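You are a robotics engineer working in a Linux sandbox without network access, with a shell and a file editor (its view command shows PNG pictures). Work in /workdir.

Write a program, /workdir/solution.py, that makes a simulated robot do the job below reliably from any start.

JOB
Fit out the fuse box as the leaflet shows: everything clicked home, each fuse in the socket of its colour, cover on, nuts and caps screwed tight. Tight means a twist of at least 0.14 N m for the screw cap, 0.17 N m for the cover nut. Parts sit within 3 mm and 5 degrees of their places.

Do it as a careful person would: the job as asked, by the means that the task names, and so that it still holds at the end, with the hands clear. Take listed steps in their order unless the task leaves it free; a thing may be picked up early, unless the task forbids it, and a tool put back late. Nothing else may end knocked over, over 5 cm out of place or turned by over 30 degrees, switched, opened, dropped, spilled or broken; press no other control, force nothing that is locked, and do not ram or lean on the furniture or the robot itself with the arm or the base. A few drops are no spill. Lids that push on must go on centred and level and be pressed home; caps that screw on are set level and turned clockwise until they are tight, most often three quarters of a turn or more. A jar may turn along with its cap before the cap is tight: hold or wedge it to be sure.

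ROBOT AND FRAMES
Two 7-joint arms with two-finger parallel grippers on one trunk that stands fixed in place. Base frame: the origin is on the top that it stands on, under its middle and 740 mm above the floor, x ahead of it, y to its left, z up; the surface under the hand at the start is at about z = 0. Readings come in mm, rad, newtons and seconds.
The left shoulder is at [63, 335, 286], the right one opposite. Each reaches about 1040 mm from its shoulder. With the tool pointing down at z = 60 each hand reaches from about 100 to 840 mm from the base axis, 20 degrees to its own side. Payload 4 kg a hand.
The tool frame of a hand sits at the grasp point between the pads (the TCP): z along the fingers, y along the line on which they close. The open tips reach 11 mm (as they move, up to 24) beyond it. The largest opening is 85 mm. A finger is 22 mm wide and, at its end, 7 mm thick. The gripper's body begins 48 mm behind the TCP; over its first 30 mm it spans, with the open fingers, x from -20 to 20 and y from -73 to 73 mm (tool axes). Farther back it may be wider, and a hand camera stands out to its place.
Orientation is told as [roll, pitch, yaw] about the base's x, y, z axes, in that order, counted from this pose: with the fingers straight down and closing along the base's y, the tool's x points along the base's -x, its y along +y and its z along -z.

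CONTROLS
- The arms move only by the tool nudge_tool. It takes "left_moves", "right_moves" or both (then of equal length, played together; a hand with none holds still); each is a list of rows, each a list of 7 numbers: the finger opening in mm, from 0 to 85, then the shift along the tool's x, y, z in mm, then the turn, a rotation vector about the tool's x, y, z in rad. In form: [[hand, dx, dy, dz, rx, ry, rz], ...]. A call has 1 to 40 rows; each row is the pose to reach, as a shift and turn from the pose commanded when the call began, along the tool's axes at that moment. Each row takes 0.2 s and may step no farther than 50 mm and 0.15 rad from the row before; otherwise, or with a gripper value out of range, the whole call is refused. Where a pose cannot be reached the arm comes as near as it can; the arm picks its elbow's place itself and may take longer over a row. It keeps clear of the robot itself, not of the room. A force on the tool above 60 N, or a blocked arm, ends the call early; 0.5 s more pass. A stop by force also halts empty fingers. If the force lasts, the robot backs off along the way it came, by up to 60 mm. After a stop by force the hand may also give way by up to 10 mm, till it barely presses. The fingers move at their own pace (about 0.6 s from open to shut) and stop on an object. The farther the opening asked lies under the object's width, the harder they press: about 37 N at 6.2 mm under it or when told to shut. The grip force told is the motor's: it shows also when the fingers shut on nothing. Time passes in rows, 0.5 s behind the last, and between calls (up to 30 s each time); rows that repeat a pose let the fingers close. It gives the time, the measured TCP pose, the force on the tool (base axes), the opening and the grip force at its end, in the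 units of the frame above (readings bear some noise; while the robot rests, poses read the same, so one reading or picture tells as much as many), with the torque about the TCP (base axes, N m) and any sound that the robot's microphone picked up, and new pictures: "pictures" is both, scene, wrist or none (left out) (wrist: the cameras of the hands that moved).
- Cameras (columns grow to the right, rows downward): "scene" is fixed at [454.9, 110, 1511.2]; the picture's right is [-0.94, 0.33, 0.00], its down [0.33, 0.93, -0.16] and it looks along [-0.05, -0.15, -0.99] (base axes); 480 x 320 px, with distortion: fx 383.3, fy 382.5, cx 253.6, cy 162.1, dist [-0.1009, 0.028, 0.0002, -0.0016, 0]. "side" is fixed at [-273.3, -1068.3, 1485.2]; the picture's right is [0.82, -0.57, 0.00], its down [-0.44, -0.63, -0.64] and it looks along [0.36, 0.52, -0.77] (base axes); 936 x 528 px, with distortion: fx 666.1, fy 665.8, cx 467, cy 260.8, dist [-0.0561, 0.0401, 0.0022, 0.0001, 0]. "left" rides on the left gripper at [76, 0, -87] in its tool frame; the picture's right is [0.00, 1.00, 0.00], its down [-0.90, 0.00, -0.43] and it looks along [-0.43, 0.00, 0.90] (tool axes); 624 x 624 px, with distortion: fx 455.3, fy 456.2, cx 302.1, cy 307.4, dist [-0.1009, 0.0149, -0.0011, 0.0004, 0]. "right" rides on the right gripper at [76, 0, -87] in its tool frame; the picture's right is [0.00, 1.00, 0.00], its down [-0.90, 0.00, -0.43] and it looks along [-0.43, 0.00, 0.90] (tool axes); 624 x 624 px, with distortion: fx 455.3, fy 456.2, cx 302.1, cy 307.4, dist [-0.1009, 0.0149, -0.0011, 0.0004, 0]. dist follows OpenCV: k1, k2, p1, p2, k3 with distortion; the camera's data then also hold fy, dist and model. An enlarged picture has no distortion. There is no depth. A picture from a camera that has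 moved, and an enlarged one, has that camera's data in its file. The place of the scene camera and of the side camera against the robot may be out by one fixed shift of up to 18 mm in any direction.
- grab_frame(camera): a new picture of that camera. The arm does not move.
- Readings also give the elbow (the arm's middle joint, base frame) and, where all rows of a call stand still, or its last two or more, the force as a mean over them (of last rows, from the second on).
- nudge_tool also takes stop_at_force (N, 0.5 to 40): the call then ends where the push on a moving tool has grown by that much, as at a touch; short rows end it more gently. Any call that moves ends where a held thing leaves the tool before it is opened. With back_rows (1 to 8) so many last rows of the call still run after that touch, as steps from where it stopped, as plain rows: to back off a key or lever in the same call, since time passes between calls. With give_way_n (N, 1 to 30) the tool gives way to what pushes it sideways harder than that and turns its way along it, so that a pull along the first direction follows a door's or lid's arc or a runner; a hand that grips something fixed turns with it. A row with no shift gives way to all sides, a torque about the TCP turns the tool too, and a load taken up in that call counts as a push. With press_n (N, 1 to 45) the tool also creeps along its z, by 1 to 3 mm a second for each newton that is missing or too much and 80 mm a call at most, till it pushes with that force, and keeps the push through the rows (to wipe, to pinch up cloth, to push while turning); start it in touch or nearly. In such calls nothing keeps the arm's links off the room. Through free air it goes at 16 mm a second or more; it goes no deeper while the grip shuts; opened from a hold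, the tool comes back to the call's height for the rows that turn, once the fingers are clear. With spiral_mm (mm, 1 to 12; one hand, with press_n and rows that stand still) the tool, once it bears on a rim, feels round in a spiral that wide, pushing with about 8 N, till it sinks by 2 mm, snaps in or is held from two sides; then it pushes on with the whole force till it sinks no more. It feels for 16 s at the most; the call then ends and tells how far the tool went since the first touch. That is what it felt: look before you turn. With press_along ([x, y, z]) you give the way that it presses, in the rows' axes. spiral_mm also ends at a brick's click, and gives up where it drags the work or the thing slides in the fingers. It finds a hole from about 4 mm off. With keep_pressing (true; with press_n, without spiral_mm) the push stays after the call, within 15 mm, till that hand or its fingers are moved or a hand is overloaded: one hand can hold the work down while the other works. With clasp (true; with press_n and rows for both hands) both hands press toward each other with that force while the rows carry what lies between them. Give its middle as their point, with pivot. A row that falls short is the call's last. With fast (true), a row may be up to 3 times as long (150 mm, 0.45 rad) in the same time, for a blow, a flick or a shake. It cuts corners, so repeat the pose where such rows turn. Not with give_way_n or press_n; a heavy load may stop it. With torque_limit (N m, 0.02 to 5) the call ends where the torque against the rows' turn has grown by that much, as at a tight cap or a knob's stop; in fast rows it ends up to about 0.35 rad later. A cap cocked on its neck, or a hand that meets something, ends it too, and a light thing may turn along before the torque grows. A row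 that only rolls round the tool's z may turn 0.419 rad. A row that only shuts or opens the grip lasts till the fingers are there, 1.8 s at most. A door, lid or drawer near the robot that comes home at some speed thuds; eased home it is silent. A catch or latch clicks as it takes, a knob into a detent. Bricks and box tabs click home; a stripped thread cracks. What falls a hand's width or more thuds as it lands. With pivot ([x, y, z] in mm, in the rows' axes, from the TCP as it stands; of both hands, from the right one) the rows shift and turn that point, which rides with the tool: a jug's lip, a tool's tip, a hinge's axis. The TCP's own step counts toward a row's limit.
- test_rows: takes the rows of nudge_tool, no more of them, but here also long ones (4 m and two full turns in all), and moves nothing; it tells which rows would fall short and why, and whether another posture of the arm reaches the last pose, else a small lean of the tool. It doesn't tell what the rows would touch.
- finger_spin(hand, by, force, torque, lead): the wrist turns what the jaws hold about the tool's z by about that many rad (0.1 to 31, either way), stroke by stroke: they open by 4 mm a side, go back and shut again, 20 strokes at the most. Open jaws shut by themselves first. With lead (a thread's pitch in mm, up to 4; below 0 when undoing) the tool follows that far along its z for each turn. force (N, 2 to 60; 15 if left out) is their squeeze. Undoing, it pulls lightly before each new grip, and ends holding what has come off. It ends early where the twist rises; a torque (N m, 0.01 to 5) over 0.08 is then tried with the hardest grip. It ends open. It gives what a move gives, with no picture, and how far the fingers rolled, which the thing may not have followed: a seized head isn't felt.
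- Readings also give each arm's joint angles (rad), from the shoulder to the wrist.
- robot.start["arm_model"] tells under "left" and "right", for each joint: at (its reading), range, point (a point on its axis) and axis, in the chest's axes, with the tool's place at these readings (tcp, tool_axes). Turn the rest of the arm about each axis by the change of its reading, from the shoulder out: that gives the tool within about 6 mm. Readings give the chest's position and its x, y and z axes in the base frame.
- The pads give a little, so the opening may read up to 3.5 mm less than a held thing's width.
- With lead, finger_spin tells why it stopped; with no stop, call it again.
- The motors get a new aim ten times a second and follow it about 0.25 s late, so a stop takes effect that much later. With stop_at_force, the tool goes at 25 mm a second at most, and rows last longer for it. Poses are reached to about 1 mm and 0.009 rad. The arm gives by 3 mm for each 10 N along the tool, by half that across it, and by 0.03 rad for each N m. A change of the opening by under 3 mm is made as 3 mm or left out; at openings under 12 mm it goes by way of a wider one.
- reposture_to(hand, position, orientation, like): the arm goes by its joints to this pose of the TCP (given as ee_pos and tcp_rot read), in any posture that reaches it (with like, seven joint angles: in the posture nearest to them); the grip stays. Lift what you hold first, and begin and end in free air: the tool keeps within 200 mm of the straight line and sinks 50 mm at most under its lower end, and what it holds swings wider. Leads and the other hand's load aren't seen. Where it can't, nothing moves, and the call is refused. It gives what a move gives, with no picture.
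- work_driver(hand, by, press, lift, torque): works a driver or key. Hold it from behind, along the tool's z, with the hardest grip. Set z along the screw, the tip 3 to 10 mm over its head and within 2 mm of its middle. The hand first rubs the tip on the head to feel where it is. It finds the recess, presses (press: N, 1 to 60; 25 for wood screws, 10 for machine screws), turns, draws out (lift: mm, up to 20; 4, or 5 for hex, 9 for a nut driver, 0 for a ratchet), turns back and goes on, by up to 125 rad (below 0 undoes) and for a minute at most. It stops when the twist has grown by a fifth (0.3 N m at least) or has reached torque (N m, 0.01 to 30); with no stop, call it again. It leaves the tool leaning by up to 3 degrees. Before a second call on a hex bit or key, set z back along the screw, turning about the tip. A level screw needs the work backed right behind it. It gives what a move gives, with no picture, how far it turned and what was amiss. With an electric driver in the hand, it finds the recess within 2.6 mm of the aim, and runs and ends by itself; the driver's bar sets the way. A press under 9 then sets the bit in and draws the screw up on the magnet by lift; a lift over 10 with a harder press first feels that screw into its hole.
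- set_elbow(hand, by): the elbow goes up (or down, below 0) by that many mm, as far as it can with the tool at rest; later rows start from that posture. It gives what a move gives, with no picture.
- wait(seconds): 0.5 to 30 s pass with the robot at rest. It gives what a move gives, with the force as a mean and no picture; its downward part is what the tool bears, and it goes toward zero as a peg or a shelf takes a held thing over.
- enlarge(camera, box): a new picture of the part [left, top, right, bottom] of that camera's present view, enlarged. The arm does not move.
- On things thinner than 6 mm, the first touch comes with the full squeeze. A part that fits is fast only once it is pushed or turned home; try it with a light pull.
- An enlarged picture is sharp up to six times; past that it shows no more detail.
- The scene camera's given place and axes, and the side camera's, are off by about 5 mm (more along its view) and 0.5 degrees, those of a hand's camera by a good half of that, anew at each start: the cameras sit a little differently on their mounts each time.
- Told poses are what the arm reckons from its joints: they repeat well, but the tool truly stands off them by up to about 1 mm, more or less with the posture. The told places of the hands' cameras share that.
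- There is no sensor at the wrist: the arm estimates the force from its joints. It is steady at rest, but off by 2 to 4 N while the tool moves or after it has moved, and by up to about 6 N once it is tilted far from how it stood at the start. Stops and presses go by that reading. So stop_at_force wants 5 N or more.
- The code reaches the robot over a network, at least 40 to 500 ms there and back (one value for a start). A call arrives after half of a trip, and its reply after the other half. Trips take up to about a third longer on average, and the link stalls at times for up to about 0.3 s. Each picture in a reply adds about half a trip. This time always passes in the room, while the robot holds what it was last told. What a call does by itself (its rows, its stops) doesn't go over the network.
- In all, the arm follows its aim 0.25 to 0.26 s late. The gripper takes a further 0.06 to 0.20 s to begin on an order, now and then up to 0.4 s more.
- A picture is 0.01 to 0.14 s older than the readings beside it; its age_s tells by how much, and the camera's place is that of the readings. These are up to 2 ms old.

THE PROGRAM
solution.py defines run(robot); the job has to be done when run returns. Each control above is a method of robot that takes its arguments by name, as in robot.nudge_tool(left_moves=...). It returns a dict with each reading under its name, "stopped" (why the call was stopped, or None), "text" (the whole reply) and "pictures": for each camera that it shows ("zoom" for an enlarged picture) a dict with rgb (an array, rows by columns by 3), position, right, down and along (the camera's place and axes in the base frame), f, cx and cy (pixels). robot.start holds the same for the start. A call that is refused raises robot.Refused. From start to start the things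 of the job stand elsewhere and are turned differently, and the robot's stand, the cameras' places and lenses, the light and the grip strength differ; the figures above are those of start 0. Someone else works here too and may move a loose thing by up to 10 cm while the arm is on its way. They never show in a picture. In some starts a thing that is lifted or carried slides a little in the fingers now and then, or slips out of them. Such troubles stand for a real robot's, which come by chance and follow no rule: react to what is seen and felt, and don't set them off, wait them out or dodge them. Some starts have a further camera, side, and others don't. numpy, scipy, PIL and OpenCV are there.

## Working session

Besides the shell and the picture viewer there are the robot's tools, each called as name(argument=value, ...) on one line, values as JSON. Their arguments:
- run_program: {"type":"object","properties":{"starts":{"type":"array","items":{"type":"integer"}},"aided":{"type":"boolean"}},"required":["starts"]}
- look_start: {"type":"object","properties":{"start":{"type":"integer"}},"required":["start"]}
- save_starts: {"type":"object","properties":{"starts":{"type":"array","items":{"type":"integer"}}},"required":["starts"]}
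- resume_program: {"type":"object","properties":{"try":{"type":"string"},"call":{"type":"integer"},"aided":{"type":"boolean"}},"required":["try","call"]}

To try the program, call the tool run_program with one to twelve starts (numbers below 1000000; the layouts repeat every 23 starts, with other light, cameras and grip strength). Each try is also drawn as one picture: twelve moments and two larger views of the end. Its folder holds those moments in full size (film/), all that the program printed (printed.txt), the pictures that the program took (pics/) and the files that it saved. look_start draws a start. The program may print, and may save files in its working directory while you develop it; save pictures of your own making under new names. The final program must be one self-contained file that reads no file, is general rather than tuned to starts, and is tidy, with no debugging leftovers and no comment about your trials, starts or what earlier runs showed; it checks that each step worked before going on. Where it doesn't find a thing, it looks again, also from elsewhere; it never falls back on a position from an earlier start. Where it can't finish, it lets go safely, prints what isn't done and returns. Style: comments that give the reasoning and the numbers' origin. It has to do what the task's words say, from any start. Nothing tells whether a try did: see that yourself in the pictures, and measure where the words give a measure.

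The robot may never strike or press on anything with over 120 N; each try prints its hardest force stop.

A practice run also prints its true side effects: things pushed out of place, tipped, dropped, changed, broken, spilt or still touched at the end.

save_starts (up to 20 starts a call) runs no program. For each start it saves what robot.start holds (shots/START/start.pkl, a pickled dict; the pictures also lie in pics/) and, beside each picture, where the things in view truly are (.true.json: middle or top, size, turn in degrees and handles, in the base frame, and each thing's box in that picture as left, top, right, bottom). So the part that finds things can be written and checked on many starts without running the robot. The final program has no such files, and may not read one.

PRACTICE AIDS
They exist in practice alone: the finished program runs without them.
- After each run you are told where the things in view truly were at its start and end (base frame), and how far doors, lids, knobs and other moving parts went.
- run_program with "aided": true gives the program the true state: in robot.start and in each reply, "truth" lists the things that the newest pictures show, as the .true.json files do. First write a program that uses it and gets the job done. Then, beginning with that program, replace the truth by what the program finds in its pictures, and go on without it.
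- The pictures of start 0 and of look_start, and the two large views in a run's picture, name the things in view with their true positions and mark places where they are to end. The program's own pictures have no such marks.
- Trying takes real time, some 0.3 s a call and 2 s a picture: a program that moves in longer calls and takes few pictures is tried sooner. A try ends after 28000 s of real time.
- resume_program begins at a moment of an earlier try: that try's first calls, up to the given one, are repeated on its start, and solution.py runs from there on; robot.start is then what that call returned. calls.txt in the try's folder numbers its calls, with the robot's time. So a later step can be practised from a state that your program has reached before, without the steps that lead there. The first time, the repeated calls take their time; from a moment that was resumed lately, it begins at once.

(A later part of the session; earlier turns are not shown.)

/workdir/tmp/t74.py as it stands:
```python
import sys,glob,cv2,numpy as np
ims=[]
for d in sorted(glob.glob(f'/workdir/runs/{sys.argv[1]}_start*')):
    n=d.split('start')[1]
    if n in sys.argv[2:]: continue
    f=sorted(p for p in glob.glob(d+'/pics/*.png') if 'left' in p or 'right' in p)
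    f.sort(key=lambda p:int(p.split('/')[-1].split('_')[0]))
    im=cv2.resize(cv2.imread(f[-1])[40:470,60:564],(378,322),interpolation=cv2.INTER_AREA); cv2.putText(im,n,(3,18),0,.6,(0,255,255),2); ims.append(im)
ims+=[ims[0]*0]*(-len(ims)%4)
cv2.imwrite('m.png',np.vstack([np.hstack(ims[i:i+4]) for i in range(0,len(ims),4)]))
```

run_program(starts=[4602,4604,4606,4608,4614,4615,4616,4619,4620,4621])

```text
start 4602: the program ran to its end; ended at 2375 s after 731 calls; force stops 0; side effects: none; picture: runs/035_start4602/film.png
truly, at the start (base frame, mm): bottle fuse middle [504.0, -26.0, 25.0], turned -26.0 degrees; bottle fuse middle [148.0, -168.0, 25.0], turned -166.0 degrees; bottle fuse middle [489.0, -400.0, 25.0], turned -65.0 degrees; bottle fuse middle [676.0, -199.0, 25.0], turned 155.0 degrees; fuse box cover middle [397.0, 393.0, 35.0], turned -90.0 degrees; screw cap middle [266.0, -241.0, 17.0], turned -90.0 degrees; screw cap middle [419.0, -396.0, 17.0], turned 107.0 degrees; screw cap middle [347.0, -191.0, 17.0], turned 153.0 degrees; screw cap middle [373.0, -299.0, 17.0], turned 15.0 degrees; main switch middle [289.0, -464.0, 18.0], turned -82.0 degrees; earth-leakage breaker middle [59.0, -114.0, 18.0], turned -36.0 degrees; staircase timer middle [273.0, -337.0, 18.0], turned 7.0 degrees; bell transformer middle [262.0, -138.0, 18.0], turned 1.0 degrees; neutral bar middle [542.0, -236.0, 7.0], turned -166.0 degrees; earth bar middle [149.0, 25.0, 7.0], turned -42.0 degrees; cable grommet middle [131.0, 395.0, 13.0], turned -103.0 degrees
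truly, at the end (base frame, mm): bottle fuse middle [442.0, 152.0, 63.0], turned -27.0 degrees; bottle fuse middle [441.0, 94.0, 63.0], turned -166.0 degrees; bottle fuse middle [441.0, 35.0, 63.0], turned -5.0 degrees; bottle fuse middle [441.0, -22.0, 63.0], turned 156.0 degrees; fuse box cover middle [375.0, 65.0, 52.0], turned -90.0 degrees; screw cap middle [441.0, 94.0, 79.0], turned -25.0 degrees; screw cap middle [441.0, -22.0, 79.0], turned 124.0 degrees; screw cap middle [441.0, 152.0, 79.0], turned -112.0 degrees; screw cap middle [441.0, 36.0, 79.0], turned 64.0 degrees; main switch middle [325.0, 123.0, 57.0], turned -90.0 degrees; earth-leakage breaker middle [325.0, 84.0, 57.0], turned -90.0 degrees; staircase timer middle [325.0, 45.0, 55.0], turned -90.0 degrees; bell transformer middle [325.0, 6.0, 52.0], turned -90.0 degrees; neutral bar middle [325.0, 168.0, 30.0], turned 90.0 degrees; earth bar middle [325.0, -38.0, 30.0], turned -90.0 degrees; cable grommet middle [395.0, 7.0, 30.0], turned -59.0 degrees
earth bar: the earth bar doesn't click home

start 4604: the program ran to its end; ended at 2401 s after 763 calls; force stops 0; side effects: none; picture: runs/035_start4604/film.png
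truly, at the start (base frame, mm): bottle fuse middle [510.0, -215.0, 25.0], turned 170.0 degrees; bottle fuse middle [340.0, -281.0, 25.0], turned -156.0 degrees; bottle fuse middle [355.0, -93.0, 25.0], turned 7.0 degrees; bottle fuse middle [602.0, -94.0, 25.0], turned 102.0 degrees; fuse box cover middle [420.0, 493.0, 35.0], turned -88.0 degrees; screw cap middle [354.0, 2.0, 17.0], turned -91.0 degrees; screw cap middle [594.0, -143.0, 17.0], turned 76.0 degrees; screw cap middle [102.0, 1.0, 17.0], turned -151.0 degrees; screw cap middle [579.0, -251.0, 17.0], turned -33.0 degrees; main switch middle [325.0, -172.0, 18.0], turned -118.0 degrees; earth-leakage breaker middle [203.0, -11.0, 18.0], turned -113.0 degrees; staircase timer middle [198.0, -265.0, 18.0], turned 20.0 degrees; bell transformer middle [441.0, -336.0, 18.0], turned -19.0 degrees; neutral bar middle [250.0, -103.0, 7.0], turned 173.0 degrees; earth bar middle [92.0, -117.0, 7.0], turned 90.0 degrees; cable grommet middle [159.0, 408.0, 13.0], turned -90.0 degrees
truly, at the end (base frame, mm): bottle fuse middle [440.0, 252.0, 63.0], turned -159.0 degrees; bottle fuse middle [442.0, 194.0, 63.0], turned -126.0 degrees; bottle fuse middle [441.0, 136.0, 63.0], turned 7.0 degrees; bottle fuse middle [441.0, 77.0, 63.0], turned 101.0 degrees; fuse box cover middle [376.0, 164.0, 52.0], turned -90.0 degrees; screw cap middle [441.0, 252.0, 79.0], turned -69.0 degrees; screw cap middle [441.0, 136.0, 79.0], turned 139.0 degrees; screw cap middle [441.0, 194.0, 79.0], turned -87.0 degrees; screw cap middle [441.0, 78.0, 79.0], turned -26.0 degrees; main switch middle [325.0, 223.0, 57.0], turned -90.0 degrees; earth-leakage breaker middle [325.0, 184.0, 57.0], turned -90.0 degrees; staircase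 timer middle [325.0, 145.0, 55.0], turned -90.0 degrees; bell transformer middle [325.0, 106.0, 52.0], turned -90.0 degrees; neutral bar middle [325.0, 268.0, 30.0], turned 90.0 degrees; earth bar middle [325.0, 62.0, 30.0], turned 90.0 degrees; cable grommet middle [395.0, 107.0, 30.0], turned 74.0 degrees
earth bar: the earth bar has been moved
earth bar: the earth bar doesn't click home
earth-leakage breaker: the earth-leakage breaker slipped out of the fingers

start 4606: the program ran to its end; ended at 2170 s after 661 calls; force stops 0; side effects: none; picture: runs/035_start4606/film.png
truly, at the start (base frame, mm): bottle fuse middle [365.0, -49.0, 25.0], turned -55.0 degrees; bottle fuse middle [389.0, -175.0, 25.0], turned 7.0 degrees; bottle fuse middle [439.0, -292.0, 25.0], turned 63.0 degrees; bottle fuse middle [201.0, -166.0, 25.0], turned -65.0 degrees; fuse box cover middle [531.0, 555.0, 35.0], turned -30.0 degrees; screw cap middle [320.0, -288.0, 17.0], turned 103.0 degrees; screw cap middle [300.0, -43.0, 17.0], turned 136.0 degrees; screw cap middle [521.0, -116.0, 17.0], turned 20.0 degrees; screw cap middle [699.0, -159.0, 17.0], turned -10.0 degrees; main switch middle [164.0, -65.0, 18.0], turned 51.0 degrees; earth-leakage breaker middle [150.0, 76.0, 18.0], turned -170.0 degrees; staircase timer middle [117.0, -202.0, 18.0], turned -35.0 degrees; bell transformer middle [299.0, -158.0, 18.0], turned -118.0 degrees; neutral bar middle [523.0, -354.0, 7.0], turned -132.0 degrees; earth bar middle [155.0, 194.0, 7.0], turned 92.0 degrees; cable grommet middle [252.0, 387.0, 13.0], turned -15.0 degrees
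truly, at the end (base frame, mm): bottle fuse middle [442.0, 252.0, 63.0], turned -100.0 degrees; bottle fuse middle [441.0, 194.0, 63.0], turned -23.0 degrees; bottle fuse middle [441.0, 136.0, 63.0], turned 78.0 degrees; bottle fuse middle [441.0, 78.0, 63.0], turned -50.0 degrees; fuse box cover middle [376.0, 165.0, 52.0], turned -90.0 degrees; screw cap middle [441.0, 136.0, 79.0], turned -147.0 degrees; screw cap middle [441.0, 252.0, 79.0], turned 170.0 degrees; screw cap middle [441.0, 194.0, 79.0], turned 98.0 degrees; screw cap middle [441.0, 78.0, 79.0], turned -24.0 degrees; main switch middle [325.0, 223.0, 57.0], turned -90.0 degrees; earth-leakage breaker middle [325.0, 184.0, 57.0], turned -90.0 degrees; staircase timer middle [325.0, 145.0, 55.0], turned -90.0 degrees; bell transformer middle [325.0, 106.0, 52.0], turned -91.0 degrees; neutral bar middle [325.0, 268.0, 30.0], turned -90.0 degrees; earth bar middle [325.0, 62.0, 30.0], turned -90.0 degrees; cable grommet middle [395.0, 165.0, 30.0], turned -76.0 degrees

start 4608: the program ran to its end; ended at 2291 s after 754 calls; force stops 0; side effects: none; picture: runs/035_start4608/film.png
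truly, at the start (base frame, mm): bottle fuse middle [509.0, -267.0, 25.0], turned 104.0 degrees; bottle fuse middle [246.0, -79.0, 25.0], turned 79.0 degrees; bottle fuse middle [297.0, -359.0, 25.0], turned 81.0 degrees; bottle fuse middle [540.0, -423.0, 25.0], turned 119.0 degrees; fuse box cover middle [444.0, 398.0, 35.0], turned 100.0 degrees; screw cap middle [632.0, -265.0, 17.0], turned -47.0 degrees; screw cap middle [363.0, -366.0, 17.0], turned 143.0 degrees; screw cap middle [566.0, -235.0, 17.0], turned 132.0 degrees; screw cap middle [530.0, -167.0, 17.0], turned -169.0 degrees; main switch middle [412.0, -469.0, 18.0], turned 69.0 degrees; earth-leakage breaker middle [334.0, -181.0, 38.0], turned -96.0 degrees; staircase timer middle [207.0, -416.0, 18.0], turned -79.0 degrees; bell transformer middle [362.0, -255.0, 34.0], turned -106.0 degrees; neutral bar middle [115.0, -61.0, 7.0], turned 91.0 degrees; earth bar middle [155.0, -166.0, 7.0], turned -63.0 degrees; cable grommet middle [252.0, 412.0, 13.0], turned -141.0 degrees
truly, at the end (base frame, mm): bottle fuse middle [441.0, 102.0, 63.0], turned 104.0 degrees; bottle fuse middle [441.0, 43.0, 63.0], turned 34.0 degrees; bottle fuse middle [441.0, -14.0, 63.0], turned 21.0 degrees; bottle fuse middle [442.0, -72.0, 63.0], turned 149.0 degrees; fuse box cover middle [376.0, 14.0, 52.0], turned -90.0 degrees; screw cap middle [441.0, -14.0, 79.0], turned -13.0 degrees; screw cap middle [441.0, -72.0, 79.0], turned 178.0 degrees; screw cap middle [441.0, 44.0, 79.0], turned 150.0 degrees; screw cap middle [441.0, 102.0, 79.0], turned -111.0 degrees; main switch middle [325.0, 73.0, 57.0], turned -90.0 degrees; earth-leakage breaker middle [325.0, 34.0, 57.0], turned -91.0 degrees; staircase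 timer middle [325.0, -5.0, 55.0], turned -90.0 degrees; bell transformer middle [325.0, -44.0, 52.0], turned -90.0 degrees; neutral bar middle [325.0, 118.0, 30.0], turned 90.0 degrees; cable grommet middle [395.0, -43.0, 30.0], turned -65.0 degrees; cable grommet middle [395.0, 15.0, 30.0], turned -45.0 degrees
earth bar: the earth bar doesn't click home
neutral bar: the neutral bar slipped out of the fingers
neutral bar: the neutral bar slipped out of the fingers
timer: the timer slipped out of the fingers

start 4614: the program ran to its end; ended at 2234 s after 690 calls; force stops 0; side effects: none; picture: runs/035_start4614/film.png
truly, at the start (base frame, mm): bottle fuse middle [228.0, -384.0, 25.0], turned 80.0 degrees; bottle fuse middle [184.0, -329.0, 25.0], turned -101.0 degrees; bottle fuse middle [532.0, -353.0, 25.0], turned -77.0 degrees; bottle fuse middle [530.0, -158.0, 25.0], turned -10.0 degrees; fuse box cover middle [539.0, 285.0, 35.0], turned -22.0 degrees; screw cap middle [284.0, -465.0, 17.0], turned 149.0 degrees; screw cap middle [614.0, -435.0, 17.0], turned -88.0 degrees; screw cap middle [222.0, -558.0, 17.0], turned -125.0 degrees; screw cap middle [426.0, -620.0, 17.0], turned -165.0 degrees; main switch middle [654.0, -519.0, 18.0], turned 6.0 degrees; earth-leakage breaker middle [310.0, -360.0, 18.0], turned 57.0 degrees; staircase timer middle [304.0, -624.0, 18.0], turned -160.0 degrees; bell transformer middle [197.0, -246.0, 18.0], turned -37.0 degrees; neutral bar middle [296.0, -532.0, 7.0], turned 107.0 degrees; earth bar middle [179.0, -474.0, 7.0], turned -31.0 degrees; cable grommet middle [185.0, -9.0, 13.0], turned -88.0 degrees
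truly, at the end (base frame, mm): bottle fuse middle [441.0, -48.0, 63.0], turned -159.0 degrees; bottle fuse middle [441.0, -107.0, 63.0], turned -101.0 degrees; bottle fuse middle [441.0, -164.0, 63.0], turned -40.0 degrees; bottle fuse middle [441.0, -222.0, 63.0], turned -10.0 degrees; fuse box cover middle [376.0, -135.0, 52.0], turned -90.0 degrees; screw cap middle [441.0, -48.0, 79.0], turned -87.0 degrees; screw cap middle [441.0, -106.0, 79.0], turned -55.0 degrees; screw cap middle [441.0, -164.0, 79.0], turned -62.0 degrees; screw cap middle [441.0, -222.0, 79.0], turned -116.0 degrees; main switch middle [325.0, -77.0, 57.0], turned -90.0 degrees; earth-leakage breaker middle [325.0, -116.0, 57.0], turned -90.0 degrees; staircase timer middle [325.0, -155.0, 55.0], turned -90.0 degrees; bell transformer middle [325.0, -194.0, 52.0], turned -90.0 degrees; neutral bar middle [325.0, -32.0, 30.0], turned -90.0 degrees; earth bar middle [325.0, -238.0, 30.0], turned -90.0 degrees; cable grommet middle [395.0, -135.0, 30.0], turned -63.0 degrees
grommet: the grommet has been moved

start 4615: the program ran to its end; ended at 2506 s after 747 calls; force stops 0; side effects: none; picture: runs/035_start4615/film.png
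truly, at the start (base frame, mm): bottle fuse middle [129.0, 32.0, 25.0], turned -133.0 degrees; bottle fuse middle [475.0, 0.0, 25.0], turned -46.0 degrees; bottle fuse middle [125.0, -67.0, 25.0], turned -140.0 degrees; bottle fuse middle [278.0, -86.0, 25.0], turned -90.0 degrees; fuse box cover middle [418.0, 571.0, 35.0], turned 97.0 degrees; screw cap middle [485.0, -357.0, 17.0], turned 148.0 degrees; screw cap middle [229.0, -101.0, 17.0], turned -151.0 degrees; screw cap middle [522.0, -256.0, 17.0], turned 136.0 degrees; screw cap middle [603.0, -286.0, 17.0], turned 54.0 degrees; main switch middle [617.0, -104.0, 18.0], turned 80.0 degrees; earth-leakage breaker middle [116.0, -173.0, 18.0], turned -19.0 degrees; staircase timer middle [353.0, -61.0, 18.0], turned -170.0 degrees; bell transformer middle [315.0, -303.0, 18.0], turned -35.0 degrees; neutral bar middle [196.0, 149.0, 7.0], turned -97.0 degrees; earth bar middle [164.0, 275.0, 7.0], turned -112.0 degrees; cable grommet middle [458.0, 337.0, 13.0], turned -7.0 degrees
truly, at the end (base frame, mm): bottle fuse middle [441.0, 252.0, 63.0], turned 143.0 degrees; bottle fuse middle [441.0, 194.0, 63.0], turned -55.0 degrees; bottle fuse middle [441.0, 136.0, 63.0], turned 145.0 degrees; bottle fuse middle [441.0, 78.0, 63.0], turned -120.0 degrees; fuse box cover middle [375.0, 165.0, 52.0], turned -90.0 degrees; screw cap middle [441.0, 78.0, 79.0], turned -176.0 degrees; screw cap middle [441.0, 252.0, 79.0], turned -132.0 degrees; screw cap middle [441.0, 194.0, 79.0], turned -41.0 degrees; screw cap middle [441.0, 136.0, 79.0], turned 72.0 degrees; main switch middle [325.0, 223.0, 57.0], turned -90.0 degrees; earth-leakage breaker middle [325.0, 184.0, 57.0], turned -90.0 degrees; staircase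 timer middle [325.0, 145.0, 55.0], turned -90.0 degrees; bell transformer middle [325.0, 106.0, 52.0], turned -90.0 degrees; neutral bar middle [325.0, 268.0, 30.0], turned -90.0 degrees; earth bar middle [325.0, 62.0, 30.0], turned -90.0 degrees; cable grommet middle [395.0, 223.0, 30.0], turned -34.0 degrees
grommet: the grommet has been moved
grommet: the grommet slipped out of the fingers
earth bar: the right arm finds no clear way

start 4616: the program ran to its end; ended at 2415 s after 782 calls; force stops 0; side effects: none; picture: runs/035_start4616/film.png
truly, at the start (base frame, mm): bottle fuse middle [468.0, 45.0, 25.0], turned -124.0 degrees; bottle fuse middle [483.0, -146.0, 25.0], turned -94.0 degrees; bottle fuse middle [357.0, -264.0, 25.0], turned -85.0 degrees; bottle fuse middle [463.0, -225.0, 25.0], turned -65.0 degrees; fuse box cover middle [328.0, 601.0, 35.0], turned 159.0 degrees; screw cap middle [549.0, -68.0, 17.0], turned -134.0 degrees; screw cap middle [355.0, -207.0, 17.0], turned 137.0 degrees; screw cap middle [439.0, -303.0, 17.0], turned 79.0 degrees; screw cap middle [45.0, -74.0, 17.0], turned 80.0 degrees; main switch middle [250.0, -108.0, 18.0], turned -58.0 degrees; earth-leakage breaker middle [76.0, 188.0, 18.0], turned 27.0 degrees; staircase timer middle [133.0, 35.0, 18.0], turned -133.0 degrees; bell transformer middle [172.0, -228.0, 18.0], turned 65.0 degrees; neutral bar middle [284.0, -242.0, 7.0], turned -177.0 degrees; earth bar middle [277.0, 20.0, 7.0], turned 52.0 degrees; cable grommet middle [72.0, 426.0, 13.0], turned 55.0 degrees
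truly, at the end (base frame, mm): bottle fuse middle [391.0, 301.0, 63.0], turned -123.0 degrees; bottle fuse middle [391.0, 244.0, 63.0], turned -34.0 degrees; bottle fuse middle [391.0, 185.0, 63.0], turned -55.0 degrees; bottle fuse middle [391.0, 128.0, 63.0], turned -50.0 degrees; fuse box cover middle [326.0, 215.0, 52.0], turned -90.0 degrees; screw cap middle [391.0, 302.0, 79.0], turned -88.0 degrees; screw cap middle [391.0, 186.0, 79.0], turned -163.0 degrees; screw cap middle [391.0, 128.0, 79.0], turned 134.0 degrees; screw cap middle [391.0, 244.0, 79.0], turned 160.0 degrees; main switch middle [275.0, 273.0, 57.0], turned -90.0 degrees; earth-leakage breaker middle [275.0, 234.0, 57.0], turned -90.0 degrees; staircase timer middle [275.0, 195.0, 55.0], turned -90.0 degrees; bell transformer middle [275.0, 156.0, 52.0], turned -90.0 degrees; neutral bar middle [275.0, 318.0, 30.0], turned 90.0 degrees; earth bar middle [275.0, 112.0, 30.0], turned -90.0 degrees; cable grommet middle [345.0, 273.0, 30.0], turned 123.0 degrees
cover: the cover slipped out of the fingers
cover: the cover can't be gripped where it is
cover: the cover can't be gripped where it is
cover: the cover can't be gripped where it is
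cover: the cover can't be gripped where it is
cover: the cover can't be gripped where it is
cover: the cover can't be gripped where it is
cover: the cover can't be gripped where it is

start 4619: the program ran to its end; ended at 2138 s after 687 calls; force stops 0; side effects: none; picture: runs/035_start4619/film.png
truly, at the start (base frame, mm): bottle fuse middle [242.0, -221.0, 25.0], turned 2.0 degrees; bottle fuse middle [329.0, -275.0, 25.0], turned -147.0 degrees; bottle fuse middle [353.0, -225.0, 25.0], turned -124.0 degrees; bottle fuse middle [383.0, -271.0, 25.0], turned 179.0 degrees; fuse box cover middle [491.0, 370.0, 35.0], turned 70.0 degrees; screw cap middle [125.0, -163.0, 17.0], turned 7.0 degrees; screw cap middle [317.0, -538.0, 17.0], turned -153.0 degrees; screw cap middle [682.0, -294.0, 17.0], turned -18.0 degrees; screw cap middle [598.0, -476.0, 17.0], turned 81.0 degrees; main switch middle [557.0, -310.0, 18.0], turned 82.0 degrees; earth-leakage breaker middle [157.0, -393.0, 18.0], turned -174.0 degrees; staircase timer middle [420.0, -524.0, 18.0], turned -52.0 degrees; bell transformer middle [352.0, -377.0, 18.0], turned -129.0 degrees; neutral bar middle [500.0, -202.0, 7.0], turned 96.0 degrees; earth bar middle [171.0, -264.0, 7.0], turned 136.0 degrees; cable grommet middle [132.0, 178.0, 13.0], turned 104.0 degrees
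truly, at the end (base frame, mm): bottle fuse middle [442.0, 52.0, 63.0], turned 2.0 degrees; bottle fuse middle [441.0, -6.0, 63.0], turned -162.0 degrees; bottle fuse middle [441.0, -64.0, 63.0], turned -124.0 degrees; bottle fuse middle [441.0, -122.0, 63.0], turned 164.0 degrees; fuse box cover middle [376.0, -36.0, 52.0], turned -90.0 degrees; screw cap middle [441.0, 52.0, 79.0], turned 11.0 degrees; screw cap middle [441.0, -122.0, 79.0], turned -89.0 degrees; screw cap middle [441.0, -6.0, 79.0], turned 47.0 degrees; screw cap middle [441.0, -64.0, 79.0], turned 155.0 degrees; main switch middle [325.0, 23.0, 57.0], turned -90.0 degrees; earth-leakage breaker middle [325.0, -15.0, 57.0], turned -90.0 degrees; staircase timer middle [325.0, -55.0, 55.0], turned -90.0 degrees; bell transformer middle [325.0, -93.0, 52.0], turned -90.0 degrees; neutral bar middle [325.0, 68.0, 30.0], turned -90.0 degrees; earth bar middle [325.0, -138.0, 30.0], turned -90.0 degrees; cable grommet middle [395.0, -35.0, 30.0], turned 103.0 degrees

start 4620: the program ran to its end; ended at 2797 s after 833 calls; force stops 0; side effects: none; picture: runs/035_start4620/film.png
truly, at the start (base frame, mm): bottle fuse middle [309.0, -629.0, 25.0], turned -88.0 degrees; bottle fuse middle [139.0, -403.0, 25.0], turned 10.0 degrees; bottle fuse middle [-32.0, -379.0, 25.0], turned 62.0 degrees; bottle fuse middle [382.0, -471.0, 25.0], turned -90.0 degrees; fuse box cover middle [271.0, 212.0, 35.0], turned -71.0 degrees; screw cap middle [358.0, -362.0, 17.0], turned 176.0 degrees; screw cap middle [517.0, -461.0, 17.0], turned 93.0 degrees; screw cap middle [225.0, -673.0, 17.0], turned 146.0 degrees; screw cap middle [226.0, -546.0, 17.0], turned -84.0 degrees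; main switch middle [127.0, -509.0, 38.0], turned -90.0 degrees; earth-leakage breaker middle [227.0, -419.0, 18.0], turned 166.0 degrees; staircase timer middle [133.0, -682.0, 18.0], turned 109.0 degrees; bell transformer middle [401.0, -677.0, 18.0], turned 158.0 degrees; neutral bar middle [-33.0, -541.0, 7.0], turned -154.0 degrees; earth bar middle [-29.0, -256.0, 7.0], turned 119.0 degrees; cable grommet middle [-100.0, -71.0, 13.0], turned 165.0 degrees
truly, at the end (base frame, mm): bottle fuse middle [292.0, -98.0, 63.0], turned -12.0 degrees; bottle fuse middle [291.0, -156.0, 63.0], turned 91.0 degrees; bottle fuse middle [292.0, -214.0, 63.0], turned -59.0 degrees; bottle fuse middle [291.0, -272.0, 63.0], turned -60.0 degrees; fuse box cover middle [225.0, -185.0, 52.0], turned -90.0 degrees; screw cap middle [291.0, -98.0, 79.0], turned -73.0 degrees; screw cap middle [291.0, -214.0, 79.0], turned -159.0 degrees; screw cap middle [291.0, -272.0, 79.0], turned -60.0 degrees; screw cap middle [291.0, -156.0, 79.0], turned 71.0 degrees; main switch middle [175.0, -126.0, 57.0], turned -90.0 degrees; earth-leakage breaker middle [175.0, -166.0, 57.0], turned -90.0 degrees; staircase timer middle [175.0, -204.0, 55.0], turned -90.0 degrees; bell transformer middle [175.0, -243.0, 52.0], turned -90.0 degrees; neutral bar middle [175.0, -82.0, 30.0], turned -90.0 degrees; earth bar middle [175.0, -288.0, 30.0], turned 90.0 degrees; cable grommet middle [245.0, -185.0, 30.0], turned -26.0 degrees
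earth bar: the earth bar has been moved
earth bar: the earth bar slipped out of the fingers
earth-leakage breaker: the earth-leakage breaker slipped out of the fingers
bell transformer: the bell transformer slipped out of the fingers
bell transformer: the left hand fell short of its aim (None)

start 4621: the program ran to its end; ended at 2020 s after 657 calls; force stops 0; side effects: none; picture: runs/035_start4621/film.png
truly, at the start (base frame, mm): bottle fuse middle [599.0, -430.0, 25.0], turned 10.0 degrees; bottle fuse middle [474.0, -445.0, 25.0], turned 176.0 degrees; bottle fuse middle [508.0, -57.0, 25.0], turned -123.0 degrees; bottle fuse middle [191.0, -2.0, 25.0], turned -177.0 degrees; fuse box cover middle [373.0, 406.0, 35.0], turned -98.0 degrees; screw cap middle [133.0, -14.0, 17.0], turned -161.0 degrees; screw cap middle [231.0, -109.0, 17.0], turned -150.0 degrees; screw cap middle [534.0, -194.0, 17.0], turned 32.0 degrees; screw cap middle [537.0, -312.0, 17.0], turned 169.0 degrees; main switch middle [332.0, -406.0, 18.0], turned 170.0 degrees; earth-leakage breaker middle [189.0, -343.0, 18.0], turned 26.0 degrees; staircase timer middle [311.0, -287.0, 18.0], turned -120.0 degrees; bell transformer middle [330.0, -194.0, 34.0], turned -88.0 degrees; neutral bar middle [363.0, -116.0, 7.0], turned 104.0 degrees; earth bar middle [121.0, -98.0, 7.0], turned -120.0 degrees; cable grommet middle [178.0, 107.0, 13.0], turned -1.0 degrees
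truly, at the end (base frame, mm): bottle fuse middle [441.0, 152.0, 63.0], turned 40.0 degrees; bottle fuse middle [441.0, 94.0, 63.0], turned -139.0 degrees; bottle fuse middle [441.0, 36.0, 63.0], turned -108.0 degrees; bottle fuse middle [441.0, -23.0, 63.0], turned 138.0 degrees; fuse box cover middle [376.0, 64.0, 52.0], turned -90.0 degrees; screw cap middle [441.0, 94.0, 79.0], turned 176.0 degrees; screw cap middle [441.0, 152.0, 79.0], turned -102.0 degrees; screw cap middle [441.0, 36.0, 79.0], turned 80.0 degrees; screw cap middle [441.0, -22.0, 79.0], turned -144.0 degrees; main switch middle [325.0, 123.0, 57.0], turned -90.0 degrees; earth-leakage breaker middle [325.0, 84.0, 57.0], turned -90.0 degrees; staircase timer middle [325.0, 45.0, 55.0], turned -90.0 degrees; bell transformer middle [325.0, 6.0, 52.0], turned -90.0 degrees; neutral bar middle [325.0, 168.0, 30.0], turned 90.0 degrees; earth bar middle [325.0, -38.0, 30.0], turned 90.0 degrees; cable grommet middle [395.0, 123.0, 30.0], turned -16.0 degrees
```

```bash
cd /workdir/tmp; python t74.py 035; ls ../runs/035_start4602; head -5 ../runs/035_start4602/calls.txt | cut -c1-250; grep -n 'press_n' ../runs/035_start4602/calls.txt | head -12 | cut -c1-250
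```

```text
calls.txt
film
film.png
pics
printed.txt
solution.py
1 4.4 s reposture_to
2 7.9 s reposture_to
3 11.3 s reposture_to
4 13.7 s reposture_to
5 14.9 s reposture_to
```

View /workdir/tmp/m.png

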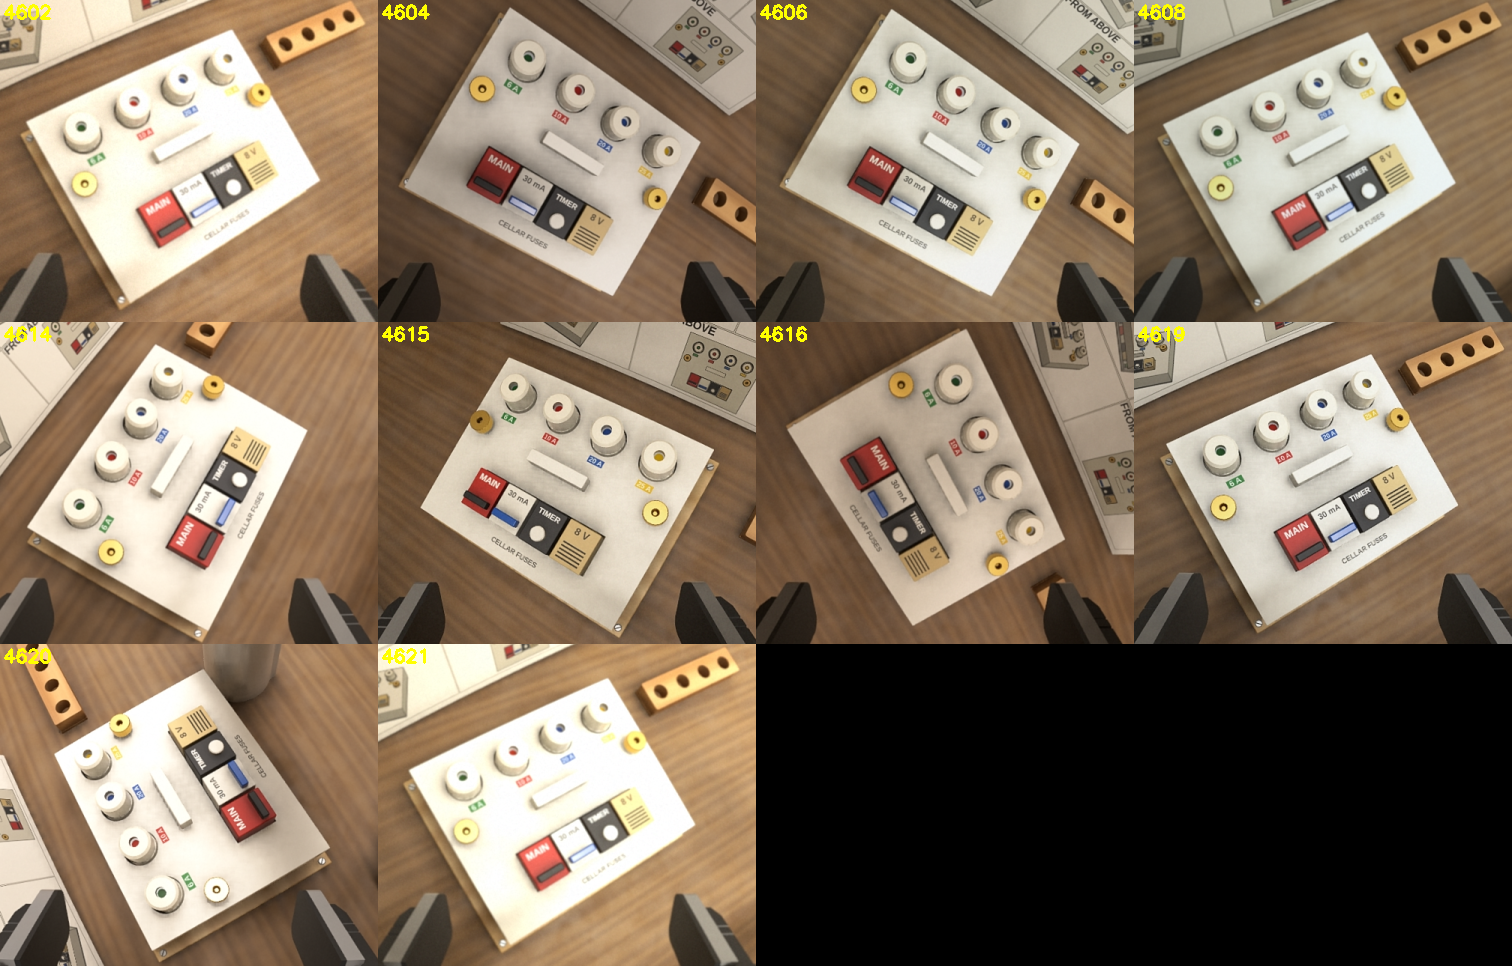

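```bash
cd /workdir; cmp solution.py tmp/final_035.py && echo same; wc solution.py; ls runs | tail -15; for s in 4602 4604 4608 4616; do echo == $s; cat runs/035_start$s/printed.txt | head -70; done
```

```text
same
  2168  14846 112961 solution.py
034_start1071
034_start1075
034_start1084
034_start1099
034_start243
035_start4602
035_start4604
035_start4606
035_start4608
035_start4614
035_start4615
035_start4616
035_start4619
035_start4620
035_start4621
== 4602
earth bar: the earth bar doesn't click home
== 4604
earth bar: the earth bar has been moved
earth bar: the earth bar doesn't click home
earth-leakage breaker: the earth-leakage breaker slipped out of the fingers
== 4608
earth bar: the earth bar doesn't click home
neutral bar: the neutral bar slipped out of the fingers
neutral bar: the neutral bar slipped out of the fingers
timer: the timer slipped out of the fingers
== 4616
cover: the cover slipped out of the fingers
cover: the cover can't be gripped where it is
cover: the cover can't be gripped where it is
cover: the cover can't be gripped where it is
cover: the cover can't be gripped where it is
cover: the cover can't be gripped where it is
cover: the cover can't be gripped where it is
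cover: the cover can't be gripped where it is
```

```bash
cd /workdir; ls runs/035_start4608; ls runs/035_start4608/pics | wc -l; ls runs/035_start4608/film; cat tmp/t74.py
```

```text
calls.txt
film
film.png
pics
printed.txt
solution.py
330
00_0s.png
01_44s.png
02_127s.png
03_220s.png
04_310s.png
05_449s.png
06_720s.png
07_994s.png
08_1228s.png
09_1530s.png
10_2005s.png
11_2291s.png
import sys,glob,cv2,numpy as np
ims=[]
for d in sorted(glob.glob(f'/workdir/runs/{sys.argv[1]}_start*')):
    n=d.split('start')[1]
    if n in sys.argv[2:]: continue
    f=sorted(p for p in glob.glob(d+'/pics/*.png') if 'left' in p or 'right' in p)
    f.sort(key=lambda p:int(p.split('/')[-1].split('_')[0]))
    im=cv2.resize(cv2.imread(f[-1])[40:470,60:564],(378,322),interpolation=cv2.INTER_AREA); cv2.putText(im,n,(3,18),0,.6,(0,255,255),2); ims.append(im)
ims+=[ims[0]*0]*(-len(ims)%4)
cv2.imwrite('m.png',np.vstack([np.hstack(ims[i:i+4]) for i in range(0,len(ims),4)]))
```

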